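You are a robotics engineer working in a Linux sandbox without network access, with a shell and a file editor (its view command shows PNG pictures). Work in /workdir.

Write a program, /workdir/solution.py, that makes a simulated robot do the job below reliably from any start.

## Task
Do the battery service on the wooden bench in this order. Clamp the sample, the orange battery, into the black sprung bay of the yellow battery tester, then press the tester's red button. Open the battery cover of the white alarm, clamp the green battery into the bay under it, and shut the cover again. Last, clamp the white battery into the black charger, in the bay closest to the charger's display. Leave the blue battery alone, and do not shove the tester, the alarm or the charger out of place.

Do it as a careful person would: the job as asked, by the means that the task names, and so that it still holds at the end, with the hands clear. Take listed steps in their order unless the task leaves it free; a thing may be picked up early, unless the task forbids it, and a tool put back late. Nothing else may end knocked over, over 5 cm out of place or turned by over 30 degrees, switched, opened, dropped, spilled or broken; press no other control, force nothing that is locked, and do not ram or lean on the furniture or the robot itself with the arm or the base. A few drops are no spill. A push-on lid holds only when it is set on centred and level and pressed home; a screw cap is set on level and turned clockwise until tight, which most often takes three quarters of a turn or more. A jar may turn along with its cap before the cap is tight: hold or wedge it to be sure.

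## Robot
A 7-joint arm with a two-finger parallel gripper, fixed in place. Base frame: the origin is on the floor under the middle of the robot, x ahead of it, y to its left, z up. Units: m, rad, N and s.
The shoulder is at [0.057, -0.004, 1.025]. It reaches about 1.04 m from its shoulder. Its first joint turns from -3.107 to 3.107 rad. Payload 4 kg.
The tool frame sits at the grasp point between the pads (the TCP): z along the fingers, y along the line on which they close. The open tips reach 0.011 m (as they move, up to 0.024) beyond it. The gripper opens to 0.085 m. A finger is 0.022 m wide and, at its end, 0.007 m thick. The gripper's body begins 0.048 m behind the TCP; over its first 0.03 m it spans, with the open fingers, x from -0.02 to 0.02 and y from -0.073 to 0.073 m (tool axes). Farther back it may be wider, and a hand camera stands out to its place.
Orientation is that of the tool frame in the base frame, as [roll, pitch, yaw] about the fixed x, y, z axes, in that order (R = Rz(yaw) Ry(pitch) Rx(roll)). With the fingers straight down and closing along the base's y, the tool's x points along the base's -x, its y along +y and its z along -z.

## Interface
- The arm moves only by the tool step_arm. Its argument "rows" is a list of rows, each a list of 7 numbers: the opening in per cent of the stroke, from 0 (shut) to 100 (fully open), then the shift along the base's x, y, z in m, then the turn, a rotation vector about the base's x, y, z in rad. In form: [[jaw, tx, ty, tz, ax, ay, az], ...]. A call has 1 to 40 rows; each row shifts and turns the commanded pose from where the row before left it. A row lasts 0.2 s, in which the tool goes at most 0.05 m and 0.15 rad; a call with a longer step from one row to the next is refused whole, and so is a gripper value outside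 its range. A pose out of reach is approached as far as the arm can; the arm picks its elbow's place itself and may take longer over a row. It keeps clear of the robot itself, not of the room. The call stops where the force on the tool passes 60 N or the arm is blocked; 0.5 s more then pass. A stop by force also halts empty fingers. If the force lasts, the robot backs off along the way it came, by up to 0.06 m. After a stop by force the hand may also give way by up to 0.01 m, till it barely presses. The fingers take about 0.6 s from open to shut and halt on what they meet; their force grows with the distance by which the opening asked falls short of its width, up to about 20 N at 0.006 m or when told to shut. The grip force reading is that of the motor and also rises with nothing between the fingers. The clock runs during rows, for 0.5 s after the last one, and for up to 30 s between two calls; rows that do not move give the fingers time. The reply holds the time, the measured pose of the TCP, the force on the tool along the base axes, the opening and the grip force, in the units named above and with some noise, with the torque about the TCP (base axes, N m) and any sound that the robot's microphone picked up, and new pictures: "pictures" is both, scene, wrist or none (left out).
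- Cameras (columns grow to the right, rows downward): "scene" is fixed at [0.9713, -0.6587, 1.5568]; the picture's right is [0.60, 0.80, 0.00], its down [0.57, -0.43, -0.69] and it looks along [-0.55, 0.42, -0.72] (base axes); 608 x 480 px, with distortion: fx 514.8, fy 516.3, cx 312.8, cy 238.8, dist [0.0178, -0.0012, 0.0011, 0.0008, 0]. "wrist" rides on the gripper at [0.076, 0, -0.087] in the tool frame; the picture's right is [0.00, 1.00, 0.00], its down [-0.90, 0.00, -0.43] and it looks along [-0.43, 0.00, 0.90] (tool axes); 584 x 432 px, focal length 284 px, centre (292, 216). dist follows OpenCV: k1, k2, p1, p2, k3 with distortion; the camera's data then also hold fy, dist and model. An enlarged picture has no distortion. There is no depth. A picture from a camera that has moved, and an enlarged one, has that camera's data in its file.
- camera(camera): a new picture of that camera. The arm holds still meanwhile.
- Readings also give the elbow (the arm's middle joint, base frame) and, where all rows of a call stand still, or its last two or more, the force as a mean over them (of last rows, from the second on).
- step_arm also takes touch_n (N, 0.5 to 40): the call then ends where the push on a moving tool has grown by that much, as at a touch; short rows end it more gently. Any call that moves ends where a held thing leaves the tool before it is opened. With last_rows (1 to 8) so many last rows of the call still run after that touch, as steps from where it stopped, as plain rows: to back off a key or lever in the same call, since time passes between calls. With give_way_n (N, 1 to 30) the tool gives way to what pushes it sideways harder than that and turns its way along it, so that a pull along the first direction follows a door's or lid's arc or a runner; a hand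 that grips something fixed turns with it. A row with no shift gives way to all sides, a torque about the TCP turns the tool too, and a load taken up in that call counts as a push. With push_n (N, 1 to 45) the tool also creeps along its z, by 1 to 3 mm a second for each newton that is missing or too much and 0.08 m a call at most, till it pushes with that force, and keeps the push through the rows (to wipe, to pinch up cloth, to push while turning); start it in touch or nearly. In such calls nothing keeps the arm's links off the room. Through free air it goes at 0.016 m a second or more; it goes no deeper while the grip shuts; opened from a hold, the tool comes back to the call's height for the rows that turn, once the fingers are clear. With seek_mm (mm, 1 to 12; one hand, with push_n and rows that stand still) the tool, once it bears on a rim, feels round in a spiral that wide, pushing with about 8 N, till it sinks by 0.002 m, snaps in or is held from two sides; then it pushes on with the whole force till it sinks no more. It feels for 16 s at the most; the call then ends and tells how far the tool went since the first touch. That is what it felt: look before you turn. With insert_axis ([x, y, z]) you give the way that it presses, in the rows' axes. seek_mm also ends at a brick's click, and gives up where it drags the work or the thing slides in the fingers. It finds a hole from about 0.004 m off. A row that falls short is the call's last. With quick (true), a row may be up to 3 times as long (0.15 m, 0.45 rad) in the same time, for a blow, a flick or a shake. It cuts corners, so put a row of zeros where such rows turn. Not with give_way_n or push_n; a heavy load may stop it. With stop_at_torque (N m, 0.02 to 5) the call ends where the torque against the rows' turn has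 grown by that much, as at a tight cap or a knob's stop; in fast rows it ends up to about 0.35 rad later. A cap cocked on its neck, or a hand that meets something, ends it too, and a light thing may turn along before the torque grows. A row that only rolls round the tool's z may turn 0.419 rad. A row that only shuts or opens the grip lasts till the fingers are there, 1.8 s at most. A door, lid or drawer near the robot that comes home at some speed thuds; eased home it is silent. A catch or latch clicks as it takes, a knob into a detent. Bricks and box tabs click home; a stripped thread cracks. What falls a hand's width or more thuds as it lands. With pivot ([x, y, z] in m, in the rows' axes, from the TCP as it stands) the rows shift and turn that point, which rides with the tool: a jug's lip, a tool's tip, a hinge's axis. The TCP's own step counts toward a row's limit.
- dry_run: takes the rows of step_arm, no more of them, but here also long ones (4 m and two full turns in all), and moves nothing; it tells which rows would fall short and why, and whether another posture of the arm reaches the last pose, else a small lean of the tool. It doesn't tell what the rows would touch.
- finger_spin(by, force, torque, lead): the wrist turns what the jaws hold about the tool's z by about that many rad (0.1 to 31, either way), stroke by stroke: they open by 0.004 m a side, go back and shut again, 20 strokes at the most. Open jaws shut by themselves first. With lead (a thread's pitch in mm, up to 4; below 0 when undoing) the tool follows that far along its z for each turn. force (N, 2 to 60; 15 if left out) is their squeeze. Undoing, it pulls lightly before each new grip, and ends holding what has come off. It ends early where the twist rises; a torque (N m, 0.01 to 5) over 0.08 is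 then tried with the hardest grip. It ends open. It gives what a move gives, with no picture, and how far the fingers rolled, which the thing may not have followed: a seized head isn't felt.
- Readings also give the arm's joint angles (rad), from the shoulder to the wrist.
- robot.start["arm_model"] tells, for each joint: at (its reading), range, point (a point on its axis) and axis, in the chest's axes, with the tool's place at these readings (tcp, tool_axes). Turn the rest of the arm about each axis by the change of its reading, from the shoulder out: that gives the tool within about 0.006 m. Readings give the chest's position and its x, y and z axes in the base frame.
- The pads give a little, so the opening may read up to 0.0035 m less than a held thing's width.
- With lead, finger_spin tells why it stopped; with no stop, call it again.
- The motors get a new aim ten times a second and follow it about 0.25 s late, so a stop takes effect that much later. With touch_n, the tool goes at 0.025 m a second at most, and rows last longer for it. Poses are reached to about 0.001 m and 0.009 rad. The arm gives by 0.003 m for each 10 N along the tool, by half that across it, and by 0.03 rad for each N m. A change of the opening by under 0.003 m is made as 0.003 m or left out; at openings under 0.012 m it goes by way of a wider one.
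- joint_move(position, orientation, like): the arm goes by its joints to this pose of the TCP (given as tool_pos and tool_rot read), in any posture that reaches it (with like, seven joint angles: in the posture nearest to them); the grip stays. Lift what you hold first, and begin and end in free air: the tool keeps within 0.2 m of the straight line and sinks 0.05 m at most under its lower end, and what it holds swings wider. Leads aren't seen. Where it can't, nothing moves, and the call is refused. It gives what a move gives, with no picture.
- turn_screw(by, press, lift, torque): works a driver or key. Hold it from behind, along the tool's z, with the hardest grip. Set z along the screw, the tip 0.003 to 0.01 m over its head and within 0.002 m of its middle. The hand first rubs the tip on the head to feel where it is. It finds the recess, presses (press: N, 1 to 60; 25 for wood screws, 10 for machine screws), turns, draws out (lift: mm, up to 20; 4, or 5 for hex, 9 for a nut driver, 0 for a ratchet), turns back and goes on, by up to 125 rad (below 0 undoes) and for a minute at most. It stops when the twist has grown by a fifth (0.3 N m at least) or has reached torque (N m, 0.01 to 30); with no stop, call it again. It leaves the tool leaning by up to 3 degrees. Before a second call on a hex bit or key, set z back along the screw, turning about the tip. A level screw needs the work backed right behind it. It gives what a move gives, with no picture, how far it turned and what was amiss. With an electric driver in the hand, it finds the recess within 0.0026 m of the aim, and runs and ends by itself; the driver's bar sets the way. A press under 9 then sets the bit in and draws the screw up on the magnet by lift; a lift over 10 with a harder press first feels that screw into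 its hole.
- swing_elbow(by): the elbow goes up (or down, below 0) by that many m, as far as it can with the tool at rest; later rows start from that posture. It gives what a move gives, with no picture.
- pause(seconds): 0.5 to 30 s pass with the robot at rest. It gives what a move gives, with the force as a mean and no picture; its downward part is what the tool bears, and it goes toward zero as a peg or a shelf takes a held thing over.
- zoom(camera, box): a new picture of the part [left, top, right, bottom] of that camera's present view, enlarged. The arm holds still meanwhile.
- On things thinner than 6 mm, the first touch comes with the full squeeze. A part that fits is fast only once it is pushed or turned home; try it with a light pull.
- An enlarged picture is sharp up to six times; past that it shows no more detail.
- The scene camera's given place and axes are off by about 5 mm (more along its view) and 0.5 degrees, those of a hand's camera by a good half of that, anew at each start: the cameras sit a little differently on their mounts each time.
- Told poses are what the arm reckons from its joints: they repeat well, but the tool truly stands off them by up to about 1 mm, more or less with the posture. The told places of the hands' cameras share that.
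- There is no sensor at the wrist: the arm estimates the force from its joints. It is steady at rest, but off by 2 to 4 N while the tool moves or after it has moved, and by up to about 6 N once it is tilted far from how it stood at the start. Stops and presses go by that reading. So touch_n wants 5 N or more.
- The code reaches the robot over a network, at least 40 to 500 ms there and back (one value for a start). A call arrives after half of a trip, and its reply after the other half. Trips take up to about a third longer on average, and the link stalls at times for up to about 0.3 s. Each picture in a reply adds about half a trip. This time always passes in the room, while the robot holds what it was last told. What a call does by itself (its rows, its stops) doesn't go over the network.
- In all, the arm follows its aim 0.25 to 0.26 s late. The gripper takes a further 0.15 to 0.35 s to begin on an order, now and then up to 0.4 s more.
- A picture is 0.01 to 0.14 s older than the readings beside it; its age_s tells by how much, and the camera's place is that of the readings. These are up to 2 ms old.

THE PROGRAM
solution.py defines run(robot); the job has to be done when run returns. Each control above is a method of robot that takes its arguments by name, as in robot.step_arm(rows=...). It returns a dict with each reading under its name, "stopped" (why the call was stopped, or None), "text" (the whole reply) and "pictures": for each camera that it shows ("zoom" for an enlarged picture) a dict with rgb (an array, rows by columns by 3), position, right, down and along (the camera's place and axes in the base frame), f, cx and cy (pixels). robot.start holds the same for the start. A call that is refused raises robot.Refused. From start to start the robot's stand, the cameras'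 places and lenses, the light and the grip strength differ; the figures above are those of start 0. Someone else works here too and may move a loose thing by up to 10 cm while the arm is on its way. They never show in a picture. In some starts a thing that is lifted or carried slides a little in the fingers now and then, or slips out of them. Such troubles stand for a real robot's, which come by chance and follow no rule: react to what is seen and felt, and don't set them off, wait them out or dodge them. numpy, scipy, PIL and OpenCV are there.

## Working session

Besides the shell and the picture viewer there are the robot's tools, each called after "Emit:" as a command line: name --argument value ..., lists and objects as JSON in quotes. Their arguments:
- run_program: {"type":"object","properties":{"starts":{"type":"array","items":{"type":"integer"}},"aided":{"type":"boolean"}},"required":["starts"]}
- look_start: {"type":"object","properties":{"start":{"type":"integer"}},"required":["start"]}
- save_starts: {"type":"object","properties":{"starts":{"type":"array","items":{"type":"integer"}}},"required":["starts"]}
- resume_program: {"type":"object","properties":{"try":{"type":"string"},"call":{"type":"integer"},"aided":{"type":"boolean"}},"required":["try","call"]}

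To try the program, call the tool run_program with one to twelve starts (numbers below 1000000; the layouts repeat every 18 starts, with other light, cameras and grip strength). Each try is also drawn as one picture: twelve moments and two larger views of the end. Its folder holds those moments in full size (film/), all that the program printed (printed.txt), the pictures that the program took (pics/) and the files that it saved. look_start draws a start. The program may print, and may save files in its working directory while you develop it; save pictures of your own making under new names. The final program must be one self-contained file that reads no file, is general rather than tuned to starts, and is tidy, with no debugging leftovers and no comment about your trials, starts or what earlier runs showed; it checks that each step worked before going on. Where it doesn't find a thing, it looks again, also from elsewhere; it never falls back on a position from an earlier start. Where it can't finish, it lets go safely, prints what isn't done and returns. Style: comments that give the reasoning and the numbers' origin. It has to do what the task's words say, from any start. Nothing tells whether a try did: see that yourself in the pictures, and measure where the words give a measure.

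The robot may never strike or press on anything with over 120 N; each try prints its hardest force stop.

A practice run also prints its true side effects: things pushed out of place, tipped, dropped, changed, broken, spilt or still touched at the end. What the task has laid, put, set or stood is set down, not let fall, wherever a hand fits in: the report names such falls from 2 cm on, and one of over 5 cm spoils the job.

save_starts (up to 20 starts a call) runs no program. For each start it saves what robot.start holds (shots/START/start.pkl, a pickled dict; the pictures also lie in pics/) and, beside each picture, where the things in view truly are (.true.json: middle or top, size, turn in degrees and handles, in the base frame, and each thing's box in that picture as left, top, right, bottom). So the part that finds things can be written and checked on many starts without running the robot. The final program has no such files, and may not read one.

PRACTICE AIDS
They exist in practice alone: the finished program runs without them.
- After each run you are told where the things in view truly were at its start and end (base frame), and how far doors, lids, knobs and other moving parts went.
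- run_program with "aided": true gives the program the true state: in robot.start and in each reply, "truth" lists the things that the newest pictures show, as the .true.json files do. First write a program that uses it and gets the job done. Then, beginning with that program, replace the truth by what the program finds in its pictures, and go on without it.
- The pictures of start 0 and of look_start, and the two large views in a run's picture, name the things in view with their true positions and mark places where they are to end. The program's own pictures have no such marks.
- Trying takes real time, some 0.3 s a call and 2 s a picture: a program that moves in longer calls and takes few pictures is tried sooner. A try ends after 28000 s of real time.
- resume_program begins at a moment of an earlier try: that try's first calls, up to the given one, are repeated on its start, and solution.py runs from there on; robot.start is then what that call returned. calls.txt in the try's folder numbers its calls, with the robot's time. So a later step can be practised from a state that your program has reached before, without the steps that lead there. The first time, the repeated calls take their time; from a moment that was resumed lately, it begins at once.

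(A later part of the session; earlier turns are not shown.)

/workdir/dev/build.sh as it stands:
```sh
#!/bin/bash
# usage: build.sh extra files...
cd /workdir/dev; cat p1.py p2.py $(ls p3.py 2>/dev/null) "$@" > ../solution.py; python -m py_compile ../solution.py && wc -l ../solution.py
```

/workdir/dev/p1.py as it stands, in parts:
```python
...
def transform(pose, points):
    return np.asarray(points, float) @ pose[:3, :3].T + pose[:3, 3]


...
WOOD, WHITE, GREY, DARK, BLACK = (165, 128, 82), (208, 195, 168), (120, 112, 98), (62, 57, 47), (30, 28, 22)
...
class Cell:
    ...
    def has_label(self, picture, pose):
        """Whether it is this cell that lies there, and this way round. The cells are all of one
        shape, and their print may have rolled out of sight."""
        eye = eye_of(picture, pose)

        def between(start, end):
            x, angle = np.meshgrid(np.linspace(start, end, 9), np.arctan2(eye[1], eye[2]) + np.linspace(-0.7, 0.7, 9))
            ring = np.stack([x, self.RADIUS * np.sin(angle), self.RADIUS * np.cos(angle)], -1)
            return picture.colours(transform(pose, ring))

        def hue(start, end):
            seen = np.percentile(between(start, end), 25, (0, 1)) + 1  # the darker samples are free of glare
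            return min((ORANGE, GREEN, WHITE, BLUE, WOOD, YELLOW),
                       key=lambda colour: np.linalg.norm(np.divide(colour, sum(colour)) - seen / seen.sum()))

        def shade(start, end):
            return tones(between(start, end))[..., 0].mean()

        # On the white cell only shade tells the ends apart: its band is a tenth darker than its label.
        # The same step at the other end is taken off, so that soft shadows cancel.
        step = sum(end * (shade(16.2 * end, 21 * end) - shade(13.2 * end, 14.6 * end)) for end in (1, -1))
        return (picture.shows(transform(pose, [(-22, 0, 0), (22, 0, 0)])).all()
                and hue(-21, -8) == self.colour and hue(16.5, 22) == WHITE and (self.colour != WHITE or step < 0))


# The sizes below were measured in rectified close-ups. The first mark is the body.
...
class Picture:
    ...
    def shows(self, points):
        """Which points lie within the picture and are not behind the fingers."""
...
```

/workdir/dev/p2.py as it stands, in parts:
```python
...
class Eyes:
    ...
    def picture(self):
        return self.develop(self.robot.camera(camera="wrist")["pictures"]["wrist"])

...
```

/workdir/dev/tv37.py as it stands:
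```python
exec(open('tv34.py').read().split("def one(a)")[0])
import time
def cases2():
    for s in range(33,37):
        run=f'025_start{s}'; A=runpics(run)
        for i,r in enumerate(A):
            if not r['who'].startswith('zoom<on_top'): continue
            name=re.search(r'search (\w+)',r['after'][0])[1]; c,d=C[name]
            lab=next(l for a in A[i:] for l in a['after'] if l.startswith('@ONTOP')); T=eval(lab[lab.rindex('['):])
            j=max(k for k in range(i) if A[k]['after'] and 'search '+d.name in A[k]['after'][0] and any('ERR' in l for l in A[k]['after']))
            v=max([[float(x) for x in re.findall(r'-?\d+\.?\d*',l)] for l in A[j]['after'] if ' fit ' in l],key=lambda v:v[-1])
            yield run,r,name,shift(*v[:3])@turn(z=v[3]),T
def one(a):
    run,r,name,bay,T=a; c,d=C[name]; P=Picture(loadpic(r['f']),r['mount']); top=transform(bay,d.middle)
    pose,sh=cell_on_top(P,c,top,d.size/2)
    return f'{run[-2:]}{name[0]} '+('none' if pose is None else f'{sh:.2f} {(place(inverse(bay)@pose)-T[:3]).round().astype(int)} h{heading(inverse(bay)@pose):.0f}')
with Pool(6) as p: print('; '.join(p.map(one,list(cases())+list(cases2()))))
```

```bash
cd /workdir/dev; python - <<'EOF'
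s=open('p1.py').read()
s=s.replace('''        def hue(start, end):
            seen = np.percentile(between(start, end), 25, (0, 1)) + 1  # the darker samples are free of glare
''','''        def hue(start, end, percentile):
            seen = np.percentile(between(start, end), percentile, (0, 1)) + 1
''')
s=s.replace('''        return (picture.shows(transform(pose, [(-22, 0, 0), (22, 0, 0)])).all()
                and hue(-21, -8) == self.colour and hue(16.5, 22) == WHITE and (self.colour != WHITE or step < 0))
''','''        return (picture.shows(transform(pose, [(-22, 0, 0), (22, 0, 0)])).all()
                and hue(-21, -8, 25) == self.colour  # by its darker samples, which are free of glare
                and hue(16.5, 22, 50) == WHITE and (self.colour != WHITE or step < 0))
''')
open('p1.py','w').write(s)
EOF
python tv30.py; python tv37.py | tail -15; ./build.sh dbg.py emu4.py
```

```text
Counter({('alarm', True, True, True, False): 28, ('alarm', False, True, True, False): 28, ('tester', False, True, True, False): 27, ('charger', True, True, np.True_, np.False_): 27, ('tester', True, True, True, False): 26, ('charger', False, True, np.True_, np.False_): 25, ('tester', True, False, True, False): 3, ('tester', False, False, True, False): 2, ('charger', False, False, np.True_, np.False_): 1})
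Counter({('white', 'find', 'w', ''): 41, ('green', 'scan', 'g', ''): 37, ('green', 'find', 'g', ''): 35, ('orange', 'find', 'o', ''): 34, ('green', 'pick', 'g', ''): 34, ('white', 'scan', 'w', ''): 33, ('orange', 'pick', 'o', ''): 33, ('orange', 'scan', 'o', ''): 32, ('white', 'pick', 'w', ''): 28, ('white', 'find', '', 'w'): 10, ('white', 'scan', '', ''): 6, ('green', 'scan', '', ''): 5, ('white', 'pick', '', 'w'): 4, ('white', 'find', '', ''): 2, ('white', 'scan', '', 'w'): 1, ('orange', 'scan', '', ''): 1})
28o 0.97 [0 1 7] h-0; 28o 0.97 [-1  1  7] h-1; 28g 0.84 [ 0 -2  5] h-4; 28g 0.95 [ 0 -2  5] h-4; 29g 0.94 [ 2 -2  6] h-9; 29g 0.92 [2 2 3] h-8; 29w 0.95 [ 4 -1  2] h-2; 29w 0.98 [4 3 3] h-2; 30o 1.00 [ 0 -1  6] h-48; 30o 0.90 [0 0 4] h-47; 30g 0.83 [-2 -2 -5] h15; 30g 0.91 [ 2 -2  0] h14; 31g 0.91 [ 0 -2  7] h39; 31g 0.79 [ 0 -3  7] h40; 31w 0.97 [ 0 -2  6] h-0; 31w 0.97 [-1 -2  6] h-2; 32o 0.92 [0 1 1] h-4; 32o 0.95 [-3  1 -1] h-5; 33o 0.99 [-1 -1  5] h-3; 33o 1.00 [ 0 -1  5] h-3; 33g 0.87 [-1 -2 -2] h14; 33g 0.92 [ 1 -1  0] h14; 33o 0.99 [-1 -1  5] h-0; 33o 0.99 [-1  0  5] h-0; 33g 0.91 [ 0 -2  2] h-3; 33g 0.79 [-1 -1  0] h-4; 33g 0.87 [-1 -2  2] h-3; 33g 0.81 [-1 -1  2] h-3; 33w 0.85 [-4 -2  2] h172; 33w 1.00 [ 0 -2  4] h-2; 33w 0.89 [-2 -3  3] h173; 34o 0.97 [ 0 -3  8] h1; 34o 0.97 [ 0 -1  6] h0; 34o 0.97 [-2  0  6] h0; 35o 0.66 [2 0 6] h-5; 35o 0.96 [ 1 -1  6] h1; 36o 0.99 [-1 -1  6] h-1; 36o 0.95 [-1  0  5] h-1; 36o 0.97 [-2  0  6] h-1; 36w 0.73 [-3 -1 -1] h-9; 36w 0.77 [-4  1 -3] h170; 36w 0.77 [-5  2 -6] h170; 36w 0.80 [ 0 -4  5] h-11; 36w 0.71 [-4  1 -3] h-10; 36w 0.74 [ 1 -5  7] h-12
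1302 ../solution.py
```

Emit:
run_program --starts '[22,34,39,40,41,42]' --aided true

```text
start 22: the program ran to its end; ended at 716 s after 379 calls; force stops 0; side effects: none; picture: runs/027_start22/film.png
truly, at the start (base frame, m): rechargeable battery middle [0.413, -0.237, 0.857], turned 135.0 degrees; battery tester bay top [0.447, -0.037, 0.866], turned 45.0 degrees; battery tester test button middle [0.492, -0.045, 0.868], slid to -0.0 (shut 0.0, open 0.002); alarm battery cover middle [0.352, -0.487, 0.882], turned to -0.0 degrees (shut 0.0, open 105.0); rechargeable battery middle [0.258, -0.293, 0.857], turned -45.0 degrees; alarm battery bay top [0.351, -0.485, 0.862], turned -135.0 degrees; rechargeable battery middle [0.336, -0.159, 0.857], turned 135.0 degrees; charger front bay top [0.643, -0.41, 0.87], turned -135.0 degrees; battery tester middle [0.461, -0.051, 0.863], turned 45.0 degrees; rechargeable battery middle [0.244, -0.209, 0.857], turned 135.0 degrees; blusher brush middle [0.608, -0.099, 0.863], turned 50.0 degrees; foundation brush middle [0.651, -0.142, 0.86], turned 50.0 degrees
truly, at the end (base frame, m): rechargeable battery middle [0.449, -0.034, 0.873], turned 134.0 degrees; battery tester bay top [0.448, -0.034, 0.866], turned 44.0 degrees; battery tester test button middle [0.493, -0.043, 0.868], slid to -0.0 (shut 0.0, open 0.002); alarm battery cover middle [0.352, -0.492, 0.882], turned to -0.0 degrees (shut 0.0, open 105.0); alarm battery bay top [0.35, -0.49, 0.862], turned -136.0 degrees; rechargeable battery middle [0.643, -0.411, 0.882], turned 134.0 degrees; charger front bay top [0.643, -0.41, 0.87], turned -135.0 degrees
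truly, parts that move: battery tester test button slides from 0 (shut) to 2 (open) mm: -0 at the start, -0 to 1 on the way, -0 at the end; alarm battery cover turns from 0 (shut) to 105 (open) degrees: -0 at the start, -0 to 104.8 on the way, -0 at the end; battery tester bay spring slides from 0 (shut) to 2 (open) mm: -0 at the start, -0 to 1.4 on the way, 1.4 at the end; brush washer power button slides from 0 (shut) to 2 (open) mm: -0 at the start, -0 to -0 on the way, -0 at the end; charger front bay spring slides from 0 (shut) to 2 (open) mm: -0 at the start, -0 to 0.7 on the way, 0.7 at the end; alarm test button slides from 0 (shut) to 2 (open) mm: -0 at the start, -0 to -0 on the way, -0 at the end; electric toothbrush power button slides from 0 (shut) to 2 (open) mm: -0 at the start, -0 to -0 on the way, -0 at the end; steriliser box start button slides from 0 (shut) to 2 (open) mm: -0 at the start, -0 to -0 on the way, -0 at the end
Stopped, because not found: white battery. Not done: clamp the white battery into the charger.

start 34: the program ran to its end; ended at 349 s after 147 calls; force stops 0; side effects: none; picture: runs/027_start34/film.png
truly, at the start (base frame, m): rechargeable battery middle [0.449, -0.273, 0.857], turned 135.0 degrees; battery tester bay top [0.482, -0.072, 0.866], turned 45.0 degrees; battery tester test button middle [0.527, -0.081, 0.868], slid to -0.0 (shut 0.0, open 0.002); alarm battery cover middle [0.388, -0.522, 0.882], turned to -0.0 degrees (shut 0.0, open 105.0); rechargeable battery middle [0.294, -0.329, 0.857], turned -45.0 degrees; alarm battery bay top [0.386, -0.521, 0.862], turned -135.0 degrees; rechargeable battery middle [0.371, -0.195, 0.857], turned 135.0 degrees; charger front bay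 top [0.679, -0.446, 0.87], turned -135.0 degrees; rechargeable battery middle [0.279, -0.244, 0.857], turned 135.0 degrees; alarm test button middle [0.334, -0.5, 0.884], slid to -0.0 (shut 0.0, open 0.002); carbon monoxide alarm middle [0.366, -0.5, 0.866], turned -135.0 degrees; battery tester middle [0.497, -0.087, 0.863], turned 45.0 degrees; toothbrush head middle [0.585, -0.578, 1.05], turned -135.0 degrees; electric toothbrush power button middle [0.576, -0.569, 0.957], slid to -0.0 (shut 0.0, open 0.002); electric toothbrush middle [0.587, -0.58, 0.937], turned -135.0 degrees; battery charger middle [0.682, -0.449, 0.865], turned -135.0 degrees
truly, at the end (base frame, m): rechargeable battery middle [0.481, -0.105, 0.873], turned 133.0 degrees; battery tester bay top [0.482, -0.071, 0.866], turned 44.0 degrees; battery tester test button middle [0.527, -0.08, 0.868], slid to -0.0 (shut 0.0, open 0.002); alarm battery cover middle [0.388, -0.522, 0.882], turned to -0.0 degrees (shut 0.0, open 105.0); rechargeable battery middle [0.294, -0.329, 0.857], turned -45.0 degrees; alarm battery bay top [0.386, -0.521, 0.862], turned -135.0 degrees; rechargeable battery middle [0.371, -0.195, 0.857], turned 135.0 degrees; charger front bay top [0.679, -0.446, 0.87], turned -135.0 degrees
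truly, parts that move: battery tester test button slides from 0 (shut) to 2 (open) mm: -0 at the start, -0 to -0 on the way, -0 at the end; alarm battery cover turns from 0 (shut) to 105 (open) degrees: -0 at the start, -0 to -0 on the way, -0 at the end; alarm test button slides from 0 (shut) to 2 (open) mm: -0 at the start, -0 to -0 on the way, -0 at the end; electric toothbrush power button slides from 0 (shut) to 2 (open) mm: -0 at the start, -0 to -0 on the way, -0 at the end; battery tester bay spring slides from 0 (shut) to 2 (open) mm: -0 at the start, -0 to -0 on the way, -0 at the end; steriliser box start button slides from 0 (shut) to 2 (open) mm: -0 at the start, -0 to -0 on the way, -0 at the end; brush washer ribbed disc turns from 0 (shut) to 360 (open) degrees: -0 at the start, -0 to -0 on the way, -0 at the end; charger front bay spring slides from 0 (shut) to 2 (open) mm: -0 at the start, -0 to -0 on the way, -0 at the end
Stopped, because not found: orange battery. Not done: clamp the orange battery into the tester; press the tester's red button; open the alarm's battery cover; clamp the green battery into the alarm; shut the alarm's battery cover; clamp the white battery into the charger.

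start 39: the program ran to its end; ended at 1064 s after 556 calls; force stops 0; side effects: none; picture: runs/027_start39/film.png
truly, at the start (base frame, m): rechargeable battery middle [0.52, -0.272, 0.857], turned 135.0 degrees; battery tester bay top [0.553, -0.072, 0.866], turned 45.0 degrees; battery tester test button middle [0.598, -0.081, 0.868], slid to -0.0 (shut 0.0, open 0.002); alarm battery cover middle [0.458, -0.522, 0.882], turned to -0.0 degrees (shut 0.0, open 105.0); rechargeable battery middle [0.364, -0.329, 0.857], turned -45.0 degrees; alarm battery bay top [0.457, -0.52, 0.862], turned -135.0 degrees; rechargeable battery middle [0.442, -0.195, 0.857], turned 135.0 degrees; charger front bay top [0.75, -0.445, 0.87], turned -135.0 degrees; rechargeable battery middle [0.35, -0.244, 0.857], turned 135.0 degrees; alarm test button middle [0.405, -0.5, 0.884], slid to -0.0 (shut 0.0, open 0.002); carbon monoxide alarm middle [0.437, -0.5, 0.866], turned -135.0 degrees
truly, at the end (base frame, m): rechargeable battery middle [0.552, -0.066, 0.873], turned -46.0 degrees; battery tester bay top [0.552, -0.066, 0.866], turned 43.0 degrees; battery tester test button middle [0.597, -0.076, 0.868], slid to -0.0 (shut 0.0, open 0.002); alarm battery cover middle [0.458, -0.524, 0.882], turned to -0.0 degrees (shut 0.0, open 105.0); alarm battery bay top [0.456, -0.522, 0.862], turned -136.0 degrees; rechargeable battery middle [0.752, -0.455, 0.879], turned 170.0 degrees; charger front bay top [0.752, -0.454, 0.87], turned -138.0 degrees; battery tester bay spring middle [0.532, -0.085, 0.872], slid to 0.0014 (shut 0.0, open 0.002); battery tester middle [0.566, -0.081, 0.863], turned 43.0 degrees; blusher brush middle [0.714, -0.134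, 0.863], turned 50.0 degrees; rechargeable battery middle [0.35, -0.244, 0.857], turned 135.0 degrees; foundation brush middle [0.757, -0.177, 0.86], turned 50.0 degrees; brush washer middle [0.868, -0.323, 0.898], turned -135.0 degrees; carbon monoxide alarm middle [0.436, -0.501, 0.866], turned -136.0 degrees; brush washer ribbed disc middle [0.877, -0.332, 0.894], turned to -0.0 degrees (shut 0.0, open 360.0); nail buffer middle [0.884, 0.021, 0.861], turned 37.0 degrees
truly, parts that move: battery tester test button slides from 0 (shut) to 2 (open) mm: -0 at the start, -0 to 1.2 on the way, -0 at the end; alarm battery cover turns from 0 (shut) to 105 (open) degrees: -0 at the start, -0 to 105 on the way, -0 at the end; alarm test button slides from 0 (shut) to 2 (open) mm: -0 at the start, -0 to -0 on the way, -0 at the end; battery tester bay spring slides from 0 (shut) to 2 (open) mm: -0 at the start, -0 to 1.4 on the way, 1.4 at the end; brush washer ribbed disc turns from 0 (shut) to 360 (open) degrees: -0 at the start, -0 to -0 on the way, -0 at the end; electric toothbrush power button slides from 0 (shut) to 2 (open) mm: -0 at the start, -0 to -0 on the way, -0 at the end; brush washer power button slides from 0 (shut) to 2 (open) mm: -0 at the start, -0 to -0 on the way, -0 at the end; charger front bay spring slides from 0 (shut) to 2 (open) mm: -0 at the start, -0 to 2.2 on the way, 2.1 at the end
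Stopped, because the white battery is never where it was just seen. Not done: clamp the white battery into the charger.

start 40: the program ran to its end; ended at 645 s after 365 calls; force stops 0; side effects: none; picture: runs/027_start40/film.png
truly, at the start (base frame, m): rechargeable battery middle [0.413, -0.237, 0.857], turned 135.0 degrees; battery tester bay top [0.447, -0.037, 0.866], turned 45.0 degrees; battery tester test button middle [0.492, -0.045, 0.868], slid to -0.0 (shut 0.0, open 0.002); alarm battery cover middle [0.352, -0.487, 0.882], turned to -0.0 degrees (shut 0.0, open 105.0); rechargeable battery middle [0.258, -0.293, 0.857], turned -45.0 degrees; alarm battery bay top [0.351, -0.485, 0.862], turned -135.0 degrees; rechargeable battery middle [0.336, -0.159, 0.857], turned 135.0 degrees; charger front bay top [0.643, -0.41, 0.87], turned -135.0 degrees; battery tester middle [0.461, -0.051, 0.863], turned 45.0 degrees; blusher brush middle [0.608, -0.099, 0.863], turned 50.0 degrees; foundation brush middle [0.651, -0.141, 0.86], turned 50.0 degrees; rechargeable battery middle [0.244, -0.209, 0.857], turned 135.0 degrees; brush washer power button middle [0.722, -0.248, 0.89], slid to -0.0 (shut 0.0, open 0.002); charger front bay spring middle [0.662, -0.392, 0.876], slid to -0.0 (shut 0.0, open 0.002); brush washer ribbed disc middle [0.771, -0.297, 0.894], turned to -0.0 degrees (shut 0.0, open 360.0); brush washer middle [0.762, -0.288, 0.898], turned -135.0 degrees
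truly, at the end (base frame, m): rechargeable battery middle [0.449, -0.035, 0.873], turned -46.0 degrees; battery tester bay top [0.449, -0.035, 0.866], turned 44.0 degrees; battery tester test button middle [0.494, -0.045, 0.868], slid to -0.0 (shut 0.0, open 0.002); alarm battery cover middle [0.353, -0.49, 0.882], turned to -0.0 degrees (shut 0.0, open 105.0); alarm battery bay top [0.352, -0.488, 0.862], turned -136.0 degrees; rechargeable battery middle [0.644, -0.415, 0.877], turned 134.0 degrees; charger front bay top [0.643, -0.414, 0.87], turned -135.0 degrees; charger rear bay spring middle [0.686, -0.42, 0.876], slid to -0.0 (shut 0.0, open 0.002); battery charger middle [0.647, -0.417, 0.865], turned -135.0 degrees; brush washer ribbed disc middle [0.771, -0.297, 0.894], turned to -0.0 degrees (shut 0.0, open 360.0); toothbrush head middle [0.55, -0.543, 1.05], turned -135.0 degrees; brush washer power button middle [0.722, -0.248, 0.89], slid to -0.0 (shut 0.0, open 0.002); brush washer middle [0.762, -0.288, 0.898], turned -135.0 degrees; electric toothbrush middle [0.552, -0.544, 0.937], turned -135.0 degrees; battery charger cord middle [0.763, -0.495, 0.86]; battery charger plug middle [0.833, -0.529, 0.921], turned -135.0 degrees
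truly, parts that move: battery tester test button slides from 0 (shut) to 2 (open) mm: -0 at the start, -0 to 1.3 on the way, -0 at the end; alarm battery cover turns from 0 (shut) to 105 (open) degrees: -0 at the start, -0 to 105 on the way, -0 at the end; brush washer power button slides from 0 (shut) to 2 (open) mm: -0 at the start, -0 to -0 on the way, -0 at the end; charger front bay spring slides from 0 (shut) to 2 (open) mm: -0 at the start, -0 to 1.6 on the way, 1.5 at the end; brush washer ribbed disc turns from 0 (shut) to 360 (open) degrees: -0 at the start, -0 to -0 on the way, -0 at the end; battery tester bay spring slides from 0 (shut) to 2 (open) mm: -0 at the start, -0 to 1.6 on the way, 1.4 at the end; alarm test button slides from 0 (shut) to 2 (open) mm: -0 at the start, -0 to -0 on the way, -0 at the end; alarm battery bay spring slides from 0 (shut) to 2 (open) mm: -0 at the start, -0 to 1.4 on the way, 1.4 at the end
The battery service is done.

start 41: the program ran to its end; ended at 561 s after 324 calls; force stops 0; side effects: none; picture: runs/027_start41/film.png
truly, at the start (base frame, m): rechargeable battery middle [0.449, -0.273, 0.857], turned 135.0 degrees; battery tester bay top [0.482, -0.072, 0.866], turned 45.0 degrees; battery tester test button middle [0.527, -0.081, 0.868], slid to -0.0 (shut 0.0, open 0.002); alarm battery cover middle [0.388, -0.522, 0.882], turned to -0.0 degrees (shut 0.0, open 105.0); rechargeable battery middle [0.294, -0.329, 0.857], turned -45.0 degrees; alarm battery bay top [0.386, -0.521, 0.862], turned -135.0 degrees; rechargeable battery middle [0.371, -0.195, 0.857], turned 135.0 degrees; charger front bay top [0.679, -0.446, 0.87], turned -135.0 degrees; alarm test button middle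 [0.334, -0.5, 0.884], slid to -0.0 (shut 0.0, open 0.002); rechargeable battery middle [0.279, -0.244, 0.857], turned 135.0 degrees; carbon monoxide alarm middle [0.366, -0.5, 0.866], turned -135.0 degrees; toothbrush head middle [0.585, -0.578, 1.05], turned -135.0 degrees; electric toothbrush middle [0.587, -0.58, 0.937], turned -135.0 degrees; battery tester middle [0.497, -0.087, 0.863], turned 45.0 degrees; dental retainer middle [0.479, -0.649, 0.855], turned -135.0 degrees; toothbrush charger middle [0.587, -0.58, 0.866], turned -135.0 degrees
truly, at the end (base frame, m): rechargeable battery middle [0.485, -0.071, 0.873], turned -46.0 degrees; battery tester bay top [0.485, -0.071, 0.866], turned 44.0 degrees; battery tester test button middle [0.53, -0.081, 0.868], slid to -0.0 (shut 0.0, open 0.002); alarm battery cover middle [0.39, -0.528, 0.882], turned to -0.0 degrees (shut 0.0, open 105.0); rechargeable battery middle [0.679, -0.448, 0.877], turned -45.0 degrees; charger front bay top [0.678, -0.447, 0.87], turned -135.0 degrees; charger rear bay spring middle [0.721, -0.453, 0.876], slid to -0.0 (shut 0.0, open 0.002); battery charger middle [0.682, -0.45, 0.865], turned -135.0 degrees; brush washer ribbed disc middle [0.806, -0.333, 0.894], turned to -0.0 degrees (shut 0.0, open 360.0); toothbrush head middle [0.585, -0.578, 1.05], turned -135.0 degrees; brush washer power button middle [0.757, -0.284, 0.89], slid to -0.0 (shut 0.0, open 0.002); brush washer middle [0.797, -0.324, 0.898], turned -135.0 degrees; electric toothbrush middle [0.587, -0.58, 0.937], turned -135.0 degrees; battery charger cord middle [0.797, -0.529, 0.86]; battery charger plug middle [0.868, -0.564, 0.921], turned -135.0 degrees; toothbrush charger middle [0.587, -0.58,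 0.866], turned -135.0 degrees
truly, parts that move: battery tester test button slides from 0 (shut) to 2 (open) mm: -0 at the start, -0 to 1.8 on the way, -0 at the end; alarm battery cover turns from 0 (shut) to 105 (open) degrees: -0 at the start, -0 to 105 on the way, -0 at the end; alarm test button slides from 0 (shut) to 2 (open) mm: -0 at the start, -0 to -0 on the way, -0 at the end; battery tester bay spring slides from 0 (shut) to 2 (open) mm: -0 at the start, -0 to 1.5 on the way, 1.4 at the end; brush washer power button slides from 0 (shut) to 2 (open) mm: -0 at the start, -0 to -0 on the way, -0 at the end; charger front bay spring slides from 0 (shut) to 2 (open) mm: -0 at the start, -0 to -0 on the way, -0 at the end; alarm battery bay spring slides from 0 (shut) to 2 (open) mm: -0 at the start, -0 to 1.4 on the way, 1.4 at the end; brush washer ribbed disc turns from 0 (shut) to 360 (open) degrees: -0 at the start, -0 to -0 on the way, -0 at the end
The battery service is done.

start 42: the program ran to its end; ended at 866 s after 450 calls; force stops 0; side effects: none; picture: runs/027_start42/film.png
truly, at the start (base frame, m): rechargeable battery middle [0.519, -0.273, 0.857], turned 135.0 degrees; battery tester bay top [0.553, -0.072, 0.866], turned 45.0 degrees; battery tester test button middle [0.598, -0.081, 0.868], slid to -0.0 (shut 0.0, open 0.002); alarm battery cover middle [0.458, -0.522, 0.882], turned to -0.0 degrees (shut 0.0, open 105.0); rechargeable battery middle [0.364, -0.329, 0.857], turned -45.0 degrees; alarm battery bay top [0.457, -0.521, 0.862], turned -135.0 degrees; rechargeable battery middle [0.442, -0.195, 0.857], turned 135.0 degrees; charger front bay top [0.749, -0.446, 0.87], turned -135.0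 degrees; rechargeable battery middle [0.35, -0.244, 0.857], turned 135.0 degrees; battery tester middle [0.567, -0.087, 0.863], turned 45.0 degrees
truly, at the end (base frame, m): rechargeable battery middle [0.555, -0.07, 0.873], turned 134.0 degrees; battery tester bay top [0.555, -0.07, 0.866], turned 44.0 degrees; battery tester test button middle [0.6, -0.08, 0.868], slid to -0.0 (shut 0.0, open 0.002); alarm battery cover middle [0.461, -0.531, 0.882], turned to -0.0 degrees (shut 0.0, open 105.0); alarm battery bay top [0.46, -0.53, 0.862], turned -136.0 degrees; rechargeable battery middle [0.756, -0.458, 0.879], turned 123.0 degrees; charger front bay top [0.755, -0.457, 0.87], turned -142.0 degrees
truly, parts that move: battery tester test button slides from 0 (shut) to 2 (open) mm: -0 at the start, -0 to 1.1 on the way, -0 at the end; alarm battery cover turns from 0 (shut) to 105 (open) degrees: -0 at the start, -0 to 105 on the way, -0 at the end; battery tester bay spring slides from 0 (shut) to 2 (open) mm: -0 at the start, -0 to 1.5 on the way, 1.4 at the end; alarm test button slides from 0 (shut) to 2 (open) mm: -0 at the start, -0 to -0 on the way, -0 at the end; charger front bay spring slides from 0 (shut) to 2 (open) mm: -0 at the start, -0 to 2 on the way, 2 at the end; electric toothbrush power button slides from 0 (shut) to 2 (open) mm: -0 at the start, -0 to -0 on the way, -0 at the end; brush washer ribbed disc turns from 0 (shut) to 360 (open) degrees: -0 at the start, -0 to -0 on the way, -0 at the end; alarm battery bay spring slides from 0 (shut) to 2 (open) mm: -0 at the start, -0 to 1.4 on the way, 1.4 at the end
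Stopped, because not found: white battery. Not done: clamp the white battery into the charger.
```

```bash
cd /workdir/dev; cat ev.sh; ./ev.sh 027 | cut -c1-1500
```

```text
for d in /workdir/runs/$1_start*; do echo "== ${d##*start}"; grep "^@\|out of reach" $d/log.txt | grep -v "18N\|14N\|26N\|cover\|latch\|MOUNT\|@hand\|MOVED\|@touch\|PICK.*True\|lay \|seated True\|BUTTON" | sed 's/^@//; s/^\([0-9]*\) step_arm<\([a-z_<]*\).*out of reach.*(row[^:]*:\([^;(]*\).*/OOR \1 \2\3/' | cut -c1-70 | tr '\n' ';' | cut -c1-1800; echo; donebash: ./ev.sh: Permission denied
```

```bash
cd /workdir/dev; bash ev.sh 027 | cut -c1-1500
```

```text
== 22
UNWIND;DROP [ 433. -155.  930.];bay -0.0 -0.7 0.8 q0.95 T(1 -1 12 t102);bay -0.1 -0.3 0.3 q0.95 T(-0 0 7 t90);DROP [ 354. -480.  905.];ONTOP [2.0, 1.0, 5.0] 0.81 [-0.0, 1.0, 11.0];OOR 185 retrieve joint 6, 7 at its end ;OOR 186 settle joint 6, 7 at its end ;OOR 187 grasp joint 6, 7 at its end ;OOR 190 rise joint 6, 7 at its end ;OOR 191 arc<travel joint 6, 7 at its end ;UNWIND;OOR 192 unwind joint 6, 7 at its end ;ONTOP [-1.0, 1.0, 12.0] 0.87 [1.0, -2.0, 11.0];ONTOP [-0.0, -2.0, 12.0] 0.84 [1.0, 0.0, 11.0];PUTBACK;RETRIEVED;bay 0.1 0.1 0.1 q0.96 T(1 1 13 t102);bay 0.6 0.7 -0.3 q0.95 T(1 1 7 t90);DROP [ 649. -403.  912.];

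== 34
UNWIND;DROP [472. -90. 925.];ONTOP [-0.0, 0.0, 1.0] 0.87 [-24.0, -24.0, 7.0];ONTOP [0.0, -0.0, 1.0] 0.92 [-24.0, -23.0, 7.0];ONTOP [-0.0, 0.0, 1.0] 0.91 [-24.0, -23.0, 7.0];RETRIEVED;

== 39
UNWIND;DROP [551. -60. 928.];ONTOP [1.0, -0.0, 6.0] 0.96 [1.0, 14.0, 15.0];PUTBACK;RETRIEVED;bay 0.9 -0.5 1.4 q0.88 T(0 -1 12 t101);bay 0.2 -0.7 0.7 q0.88 T(0 0 7 t90);DROP [ 460. -516.  896.];bay -0.5 -0.6 0.5 q0.96 T(0 0 15 t97);bay -0.1 0.9 -0.5 q0.95 T(1 1 7 t90);DROP [ 620. -298.  928.];bay 0.0 1.5 -1.8 q0.97 T(-0 1 12 t101);seated False;bay NONE q0.52 T(0 4 14 t93);ONTOP [0.0, 2.0, 4.0] 0.97 [-0.0, 5.0, 14.0];ONTOP [-0.0, 2.0, 4.0] 0.97 [-0.0, 8.0, 15.0];PUTBACK;RETRIEVED;bay 0.3 0.8 -3.3 q0.97 T(1 1 13 t103);bay NONE q0.77 T(1 1 9 t94);ONTOP [-2.0, 0.0, 3.0] 0.91 [0.0, 1.0, 10.0];ONTOP [-1.0, 2.0, 5.0] 0.79 [0.0, -1.0, 10.0];ONTOP [-0.0, 2.0, 3.0] 0.95 [1.0, 2.0, 10.0];RETRIEVED;

== 40
UNWIND;DROP [440. -43. 912.];ONTOP [0.0, -0.0, 5.0] 0.96 [1.0, -3.0, 14.0];PUTBACK;RETRIEVED;bay -0.4 -0.2 0.1 q0.97 T(-1 1 12 t102);bay -0.3 -0.2 0.9 q0.95 T(0 0 7 t90);DROP [ 297. -364.  931.];ONTOP None 0.51 [-53.0, -116.0, -4.0];RETRIEVED;bay -0.1 0.2 0.5 q0.94 T(-1 1 12 t102);bay 0.1 0.7 -0.1 q0.96 T(1 1 7 t90);DROP [ 577. -310.  928.];ONTOP [62.0, -109.0, 23.0] 0.17 [-18.0, -124.0, -12.0];ONTOP [91.0, -134.0, 9.0] 0.65 [-18.0, -124.0, -12.0];ONTOP None 0.59 [-18.0, -124.0, -12.0];RETRIEVED;bay -0.2 0.3 -0.3 q0.95 T(1 1 12 t102);bay -0.1 1.0 -0.5 q0.94 T(0 1 7 t90);

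== 41
UNWIND;DROP [481. -65. 926.];ONTOP [1.0, 1.0, 7.0] 0.99 [1.0, 1.0, 13.0];PUTBACK;RETRIEVED;bay -0.3 -0.4 1.0 q0.99 T(0 0 12 t102);bay 0.0 -0.1 0.4 q0.96 T(-0 0 7 t90);DROP [ 316. -378.  930.];bay 0.1 0.5 0.3 q0.96 T(-0 1 12 t102);bay -0.1 0.8 0.1 q0.97 T(-0 1 7 t90);DROP [ 431. -220.  929.];bay 0.2 0.8 -0.7 q0.91 T(1 1 12 t101);bay 0.1 1.1 -0.4 q0.94 T(0 1 7 t90);

== 42
UNWIND;DROP [ 538. -102.  924.];ONTOP None 0.0 [-15.0, -122.0, -8.0];RETRIEVED;bay -0.3 -0.1 0.7 q0.99 T(1 1 12 t102);bay 0.0 -0.1 0.9 q0.96 T(0 0 7 t90);DROP [ 388. -378.  930.];bay -0.0 -0.4 0.4 q0.96 T(0 0 13 t102);bay -0.1 0.4 -0.3 q0.97 T(0 0 7 t90);DROP [ 750. -435.  913.];ONTOP [-0.0, 2.0, 3.0] 1.0 [-0.0, 2.0, 14.0];PUTBACK;RETRIEVED;bay 0.2 1.9 -2.7 q0.95 T(1 2 12 t103);bay NONE q0.53 T(0 2 9 t94);ONTOP [-0.0, -0.0, 3.0] 0.97 [1.0, 2.0, 10.0];ONTOP [1.0, 1.0, 3.0] 0.98 [2.0, 1.0, 10.0];ONTOP [0.0, 1.0, 1.0] 1.0 [1.0, 0.0, 10.0];RETRIEVED;
```

```bash
cd /workdir/dev; f=../runs/027_start39/log.txt; n=$(grep -n "DROP \[ 620" $f | cut -d: -f1); tail -n +$n $f | grep -v "      fit\|      search" | awk '/PICK whi True/{p=1} p' | head -75 | cut -c1-200
```

```text
@PICK whi True
270 step_arm<arc<travel t481 [ 768.8 -415.9  901.6] F [-0.5  1.4 -0.7] w14.5 q [-0.   0.5  1.1 -1.8] e1.21 
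271 zoom zoom<measure<find<_find
      ERR charger [-1.2 -1.  -0.5] -0.3
272 zoom zoom<in_hand<g<lay
@hand 0.9 q0.95 T(-0 1 -0 t103)
273 step_arm<lay t483 [ 759.  -437.7  906.3] F [-2.2  0.3 -0.7] w14.5 q [-0.1  0.4  1.2 -1.9] e1.21 
274 step_arm<settle t484 [ 758.9 -438.2  893.3] F [-2.4  0.4 -1. ] w14.5 q [-0.1  0.5  1.1 -1.9] e1.21 
275 step_arm<lay t486 [ 757.9 -438.6  885. ] F [-1.8  1.7 -0.7] w14.5 q [-0.1  0.5  1.1 -1.9] e1.21 
276 step_arm<lay<g t488 [ 756.8 -440.3  885. ] F [-1.   1.9 -0.7] w14.5 q [-0.1  0.5  1.1 -1.8] e1.21 
277 step_arm<grip<lay<g t489 [ 756.4 -441.1  884.4] F [-0.8  0.5 -1.8] w18.0 q [-0.1  0.5  1.1 -1.8] e1.21 mean force: [-0.58, 0.86, -1.32]
278 step_arm<lay t491 [ 744.7 -436.5  912.1] F [-1.5 -0.6  0.1] w18.0 q [-0.1  0.5  1.1 -1.8] e1.23 
@lay True
279 step_arm<arc<travel t492 [ 765.  -411.4  915.4] F [-0.6  0.  -0.9] w18.0 q [-0.   0.5  1.2 -1.8] e1.22 
280 zoom zoom<measure<find<_find
      ERR charger [-0.8  0.1 -0.5] -0.0
281 zoom zoom<in_bay<g<seat
@bay 0.0 1.5 -1.8 q0.97 T(-0 1 12 t101)
282 step_arm<grip<press_in<g t494 [ 764.9 -411.6  915.4] F [-0.6  0.  -0.8] w6.0 q [-0.   0.5  1.2 -1.8] e1.22 mean force: [-0.68, -0.19, -0.88]
283 step_arm<press_in t496 [ 752.4 -438.2  906.8] F [-2.8  0.3 -1.2] w6.0 q [ 0.   0.4  1.2 -1.8] e1.21 
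284 step_arm<settle t497 [ 753.2 -438.7  895.6] F [-2.   1.3 -0.5] w6.0 q [ 0.   0.5  1.2 -1.8] e1.21 
285 step_arm<settle t497 [ 752.8 -439.1  895.6] F [-1.6  0.4 -1.5] w6.0 q [ 0.   0.5  1.2 -1.8] e1.21 
286 step_arm<settle t498 [ 752.3 -438.9  896.6] F [-1.4 -0.4 -1.5] w6.0 q [ 0.   0.5  1.2 -1.9] e1.21 
287 step_arm<rise t504 [ 753.2 -439.   887.5] F [-0.9  1.3 -0.2] w6.0 q [-0.   0.5  1.1 -1.9] e1.21 stopped in row 26: the force on the tool changed by as much as was asked; the commanded pose now lie
@18N 4.5
288 step_arm<rise t505 [ 752.7 -438.6  895.4] F [-0.5 -0.5 -1.2] w6.0 q [-0.   0.5  1.2 -1.9] e1.21 
289 step_arm<press_in<g t513 [ 751.6 -438.6  896.6] F [-1.8 -0.2 -0.5] w6.0 q [-0.   0.5  1.2 -1.9] e1.21 
290 step_arm<settle t514 [ 753.3 -439.   896.5] F [-1.8  1.1  0.1] w6.0 q [-0.   0.5  1.2 -1.9] e1.21 
291 step_arm<settle t515 [ 752.7 -438.7  895.2] F [-0.6  2.  -0.2] w6.0 q [-0.   0.5  1.2 -1.9] e1.21 
292 step_arm<settle t516 [ 752.2 -438.3  894.8] F [-0.5 -1.8 -1.4] w6.0 q [-0.   0.5  1.2 -1.9] e1.21 
293 step_arm<rise t522 [ 753.2 -439.1  888.3] F [-1.4  1.6 -0.2] w5.5 q [-0.   0.5  1.1 -1.9] e1.21 stopped in row 27: the force on the tool changed by as much as was asked; the commanded pose now lie
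@18N 5.4
294 step_arm<rise t523 [ 752.4 -438.7  894.9] F [-2.3  0.9 -1.1] w6.0 q [-0.   0.5  1.2 -1.9] e1.21 
295 step_arm<press_in<g t532 [ 753.1 -437.8  887.4] F [-2.   2.3  2.2] w5.5 q [-0.   0.5  1.2 -1.9] e1.21 
296 step_arm<press_in<g t534 [ 752.4 -438.5  896.4] F [-0.9 -0.7 -1.1] w6.0 q [ 0.   0.4  1.2 -1.9] e1.21 
297 step_arm<settle t535 [ 753.3 -438.6  895.4] F [-1.6  0.1 -1.6] w6.0 q [ 0.   0.5  1.2 -1.9] e1.20 
298 step_arm<settle t536 [ 752.5 -438.6  896.5] F [-0.7  0.2 -0.5] w6.0 q [ 0.   0.5  1.1 -1.9] e1.21 
299 step_arm<settle t536 [ 752.6 -438.6  894.9] F [-1.6 -0.4 -0.7] w6.0 q [ 0.   0.5  1.2 -1.9] e1.21 
300 step_arm<rise t543 [ 753.5 -438.7  887.1] F [-0.9  0.1 -0.2] w5.5 q [ 0.   0.5  1.1 -1.9] e1.21 stopped in row 30: the force on the tool changed by as much as was asked; the commanded pose now lie
@18N 4.1
301 step_arm<rise t544 [ 752.6 -438.3  895.1] F [-1.  -0.4 -0.2] w6.0 q [ 0.   0.5  1.2 -1.9] e1.21 
302 step_arm<press_in<g t553 [ 754.9 -440.4  887.4] F [-5.6  3.8 16.3] w6.5 q [ 0.   0.5  1.1 -1.9] e1.21 
303 step_arm<press_in<g t557 [ 752.7 -439.6  898. ] F [-1.3  1.1 -1.3] w6.0 q [ 0.   0.5  1.2 -1.8] e1.21 
304 step_arm<settle t558 [ 753.3 -438.9  896. ] F [-0.3  0.6 -1.3] w6.0 q [ 0.   0.5  1.2 -1.9] e1.21 
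305 step_arm<settle t559 [ 752.2 -438.3  895.9] F [-1.8  1.  -1. ] w6.0 q [ 0.   0.5  1.2 -1.9] e1.21 
306 step_arm<settle t560 [ 752.7 -438.7  895.2] F [-0.3 -0.4 -0.7] w6.0 q [ 0.   0.4  1.2 -1.9] e1.20 
307 step_arm<rise t566 [ 753.3 -439.   887.2] F [-2.3  1.2  1.2] w5.5 q [ 0.   0.5  1.1 -1.9] e1.21 stopped in row 27: the force on the tool changed by as much as was asked; the commanded pose now lie
@18N 4.3
308 step_arm<rise t567 [ 752.5 -438.9  894.5] F [-1.2  1.2 -2.4] w6.0 q [ 0.   0.4  1.2 -1.9] e1.20 
309 step_arm<rise t568 [ 752.3 -438.9  914.5] F [-2.4  0.  -1.1] w6.0 q [ 0.   0.4  1.2 -1.8] e1.20 
@seated False
310 step_arm<arc<travel t570 [ 764.  -411.4  916. ] F [-0.8  1.8 -1.2] w6.0 q [-0.   0.5  1.2 -1.8] e1.23 
311 zoom zoom<measure<find<_find
      ERR charger [-0.   0.1 -0.5] -0.2
312 zoom zoom<in_bay<g<seat
313 step_arm<arc<travel t573 [ 753.5 -406.1  908.7] F [-1.2 -0.3 -1.7] w6.0 q [-0.1  0.4  1.2 -1.4] e1.21 
314 zoom zoom<measure<find<_find
      ERR charger [-0.2 -0.  -0.5] -0.3
315 zoom zoom<in_bay<g<seat
316 step_arm<arc<travel t577 [ 772.  -426.7  921. ] F [-2.8  1.1 -1.4] w6.0 q [ 0.1  0.4  1.2 -2.2] e1.22 
317 zoom zoom<measure<find<_find
      ERR charger [-0.5  0.2 -0.5] -0.3
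318 zoom zoom<in_bay<g<seat
@bay NONE q0.52 T(0 4 14 t93)
319 step_arm<arc<travel t581 [ 760.8 -410.4  927.9] F [-1.   0.7 -1.5] w6.0 q [ 0.   0.5  1.2 -1.8] e1.23 
320 zoom zoom<on_top<_on_top<retrieve
321 step_arm<arc<travel t593 [ 702.6 -457.9  939.2] F [-1.9  1.7 -1.5] w6.0 q [-0.4  0.4  1.3  1. ] e1.22 
322 zoom zoom<on_top<_on_top<retrieve
@ONTOP [0.0, 2.0, 4.0] 0.97 [-0.0, 5.0, 14.0]
323 step_arm<grip<retrieve<g t598 [ 702.5 -457.9  939.1] F [-1.6  1.5 -1.5] w18.7 q [-0.4  0.4  1.3  1. ] e1.22 mean force: [-1.7, 1.49, -1.43]
324 step_arm<retrieve t604 [ 762.8 -444.2  917.6] F [-1.5 -0.4 -0.7] w18.7 q [ 0.2  0.5  1.2 -2. ] e1.21 
325 step_arm<settle t605 [ 761.9 -443.9  901.9] F [-3.  -0.2 -0.2] w18.7 q [ 0.2  0.5  1.1 -2. ] e1.21 
326 step_arm<grasp t606 [ 761.6 -444.3  886.8] F [-1.7 -0.7 -0.2] w18.7 q [ 0.1  0.5  1.1 -2.1] e1.21 
327 step_arm<grasp t609 [ 761.3 -443.9  884.1] F [-2.   1.4  2.1] w18.7 q [ 0.1  0.5  1.1 -2.1] e1.21 stopped in row 10: the force on the tool changed by as much as was asked; the commanded pose now l
328 step_arm<settle t610 [ 762.2 -443.9  885.9] F [-1.7  1.  -1.8] w18.7 q [ 0.1  0.5  1.1 -2.1] e1.21 
```

```bash
cd /workdir/dev; f=../runs/027_start42/log.txt; n=$(grep -n "PUTBACK" $f | tail -1 | cut -d: -f1); tail -n +$n $f | grep -v "      fit\|      search" | awk '/PICK whi True/{p=1} p' | head -55 | cut -c1-200
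```

```text
@PICK whi True
312 step_arm<arc<travel t574 [ 770.7 -414.7  901.5] F [-1.4 -1.   0.4] w14.4 q [ 0.4  0.4  1.2 -1.7] e1.20 
313 zoom zoom<measure<find<_find
      ERR charger [ 0.6 -0.1 -0.8] -0.1
314 zoom zoom<in_hand<g<lay
@hand -0.4 q0.95 T(-0 -0 0 t103)
315 step_arm<lay t576 [ 759.9 -438.8  905.9] F [-1.9  0.1  1.8] w14.4 q [ 0.3  0.4  1.2 -1.8] e1.20 
316 step_arm<settle t577 [ 758.6 -439.9  892.8] F [-3.  -0.2  1.2] w14.4 q [ 0.3  0.5  1.2 -1.7] e1.21 
317 step_arm<settle t578 [ 758.9 -439.8  893.9] F [-2.9 -0.1  0.6] w14.4 q [ 0.3  0.5  1.2 -1.7] e1.21 
318 step_arm<settle t579 [ 759.9 -438.8  892.9] F [-3.4 -0.7  0.6] w14.4 q [ 0.3  0.5  1.1 -1.7] e1.21 
319 step_arm<lay t580 [ 759.3 -439.2  884.5] F [-2.6 -0.9  1.6] w14.4 q [ 0.3  0.5  1.1 -1.7] e1.20 
320 step_arm<lay<g t582 [ 756.5 -442.5  884.6] F [-0.2  0.2  2. ] w14.4 q [ 0.3  0.5  1.1 -1.7] e1.21 
321 step_arm<grip<lay<g t584 [ 756.6 -442.5  884.7] F [0.1 0.  1.6] w18.0 q [ 0.3  0.5  1.1 -1.7] e1.21 mean force: [0.07, 0.0, 1.67]
322 step_arm<lay t586 [ 745.2 -438.5  912.8] F [-0.5  0.4 -1.1] w18.0 q [ 0.3  0.6  1.1 -1.7] e1.23 
@lay True
323 step_arm<arc<travel t587 [ 766.  -411.2  914.1] F [-2.4 -0.6  1. ] w18.0 q [ 0.4  0.4  1.2 -1.7] e1.21 
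324 zoom zoom<measure<find<_find
      ERR charger [-0.  -0.2 -0.8] 0.2
325 zoom zoom<in_bay<g<seat
@bay 0.2 1.9 -2.7 q0.95 T(1 2 12 t103)
326 step_arm<grip<press_in<g t589 [ 766.1 -411.4  914.4] F [-2.2 -0.2  1.1] w6.0 q [ 0.4  0.4  1.2 -1.7] e1.21 mean force: [-2.17, -0.15, 1.17]
327 step_arm<press_in t590 [ 754.1 -439.3  907.1] F [-0.8 -0.1  1.7] w6.0 q [ 0.4  0.4  1.2 -1.7] e1.20 
328 step_arm<settle t591 [ 753.5 -438.8  894.7] F [-0.7 -1.   1.7] w6.0 q [ 0.4  0.5  1.2 -1.7] e1.21 
329 step_arm<settle t592 [ 752.6 -439.4  896.5] F [-0.6 -1.   1.1] w6.0 q [ 0.4  0.5  1.2 -1.7] e1.21 
330 step_arm<settle t593 [ 753.1 -439.2  894.9] F [-1.1 -0.3  0.9] w6.0 q [ 0.4  0.5  1.2 -1.7] e1.20 
331 step_arm<rise t599 [ 754.9 -439.5  890.5] F [-1.8 -1.   3. ] w6.4 q [ 0.4  0.5  1.1 -1.7] e1.21 stopped in row 26: the force on the tool changed by as much as was asked; the commanded pose now lie
@18N 7.8
332 step_arm<rise t600 [ 753.3 -438.3  894.1] F [-0.2 -1.2 -0.7] w6.0 q [ 0.4  0.5  1.2 -1.7] e1.20 
333 step_arm<press_in<g t608 [ 753.3 -439.4  896.8] F [-2.6 -1.2 -1.1] w6.0 q [ 0.4  0.5  1.2 -1.8] e1.20 
334 step_arm<settle t609 [ 753.6 -439.3  895.9] F [-1.8  0.2 -0.3] w6.0 q [ 0.4  0.5  1.2 -1.7] e1.20 
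335 step_arm<settle t610 [ 753.5 -438.2  894.4] F [-0.8  0.   1.4] w6.0 q [ 0.4  0.5  1.2 -1.7] e1.20 
336 step_arm<settle t611 [ 753.1 -439.3  895.8] F [-0.9 -0.1  0.9] w6.0 q [ 0.4  0.4  1.2 -1.7] e1.20 
337 step_arm<rise t618 [ 755.1 -439.1  875. ] F [-6.3  2.3 13.4] w6.0 q [ 0.4  0.6  1.1 -1.7] e1.20 
@18N -7.7
338 step_arm<grip<stands_proud<press_in t620 [ 755.1 -439.5  874.8] F [-4.3  1.6  3.4] w18.0 q [ 0.4  0.6  1.1 -1.7] e1.20 mean force: [-3.98, 0.92, 2.76]
339 step_arm<rise t622 [ 753.4 -439.8  881.4] F [-2.9  0.8 -2.2] w18.0 q [ 0.4  0.5  1.1 -1.7] e1.20 
340 step_arm<grip<stands_proud<press_in t623 [ 752.9 -438.6  881.5] F [-3.  -1.3 -1.8] w6.4 q [ 0.4  0.5  1.1 -1.7] e1.20 mean force: [-2.97, -0.73, -1.88]
341 step_arm<settle t624 [ 740.8 -452.7  896.2] F [ 0.8  1.3 -1.7] w6.4 q [ 0.4  0.4  1.2 -1.7] e1.20 
342 step_arm<settle t625 [ 741.2 -450.7  895. ] F [-0.7 -1.1 -0.6] w6.4 q [ 0.4  0.5  1.2 -1.7] e1.20 
343 step_arm<settle t626 [ 740.9 -452.8  896.5] F [-0.7 -0.6  0.5] w6.4 q [ 0.4  0.4  1.2 -1.7] e1.20 
344 step_arm<rise t634 [ 742.1 -452.6  878.5] F [-3.4 -0.2  2.6] w6.0 q [ 0.4  0.5  1.1 -1.7] e1.20 stopped in row 35: the force on the tool changed by as much as was asked; the commanded pose now lie
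@18N -4.2
345 step_arm<grip<stands_proud<press_in t635 [ 740.5 -452.1  878.5] F [-1.6 -1.2  2.8] w18.0 q [ 0.4  0.5  1.1 -1.7] e1.20 mean force: [-1.96, -0.91, 2.63]
346 step_arm<rise t637 [ 740.8 -452.6  895.8] F [-1.3  0.  -0.4] w18.0 q [ 0.4  0.5  1.2 -1.7] e1.21 
347 step_arm<grip<stands_proud<press_in t638 [ 740.8 -452.4  895.5] F [-1.3  0.  -0.4] w6.0 q [ 0.4  0.5  1.2 -1.7] e1.21 mean force: [-1.24, -0.01, -0.44]
348 step_arm<rise t639 [ 740.  -452.9  914.5] F [-2.4 -0.3  0.4] w6.0 q [ 0.4  0.4  1.2 -1.7] e1.20 
@seated True
349 step_arm<arc<travel t640 [ 766.  -412.4  916.1] F [-2.2  1.1  0.5] w6.0 q [ 0.4  0.4  1.3 -1.8] e1.21 
350 zoom zoom<measure<find<_find
      ERR charger [ 0.8 -0.3 -0.8] -0.2
351 zoom zoom<in_bay<g<seat
352 step_arm<arc<travel t643 [ 762.5 -417.3  909.7] F [-2.6  1.8  0.6] w6.0 q [ 0.3  0.4  1.2 -1.4] e1.21 
353 zoom zoom<measure<find<_find
      ERR charger [ 0.6 -0.2 -0.8] -0.2
354 zoom zoom<in_bay<g<seat
```

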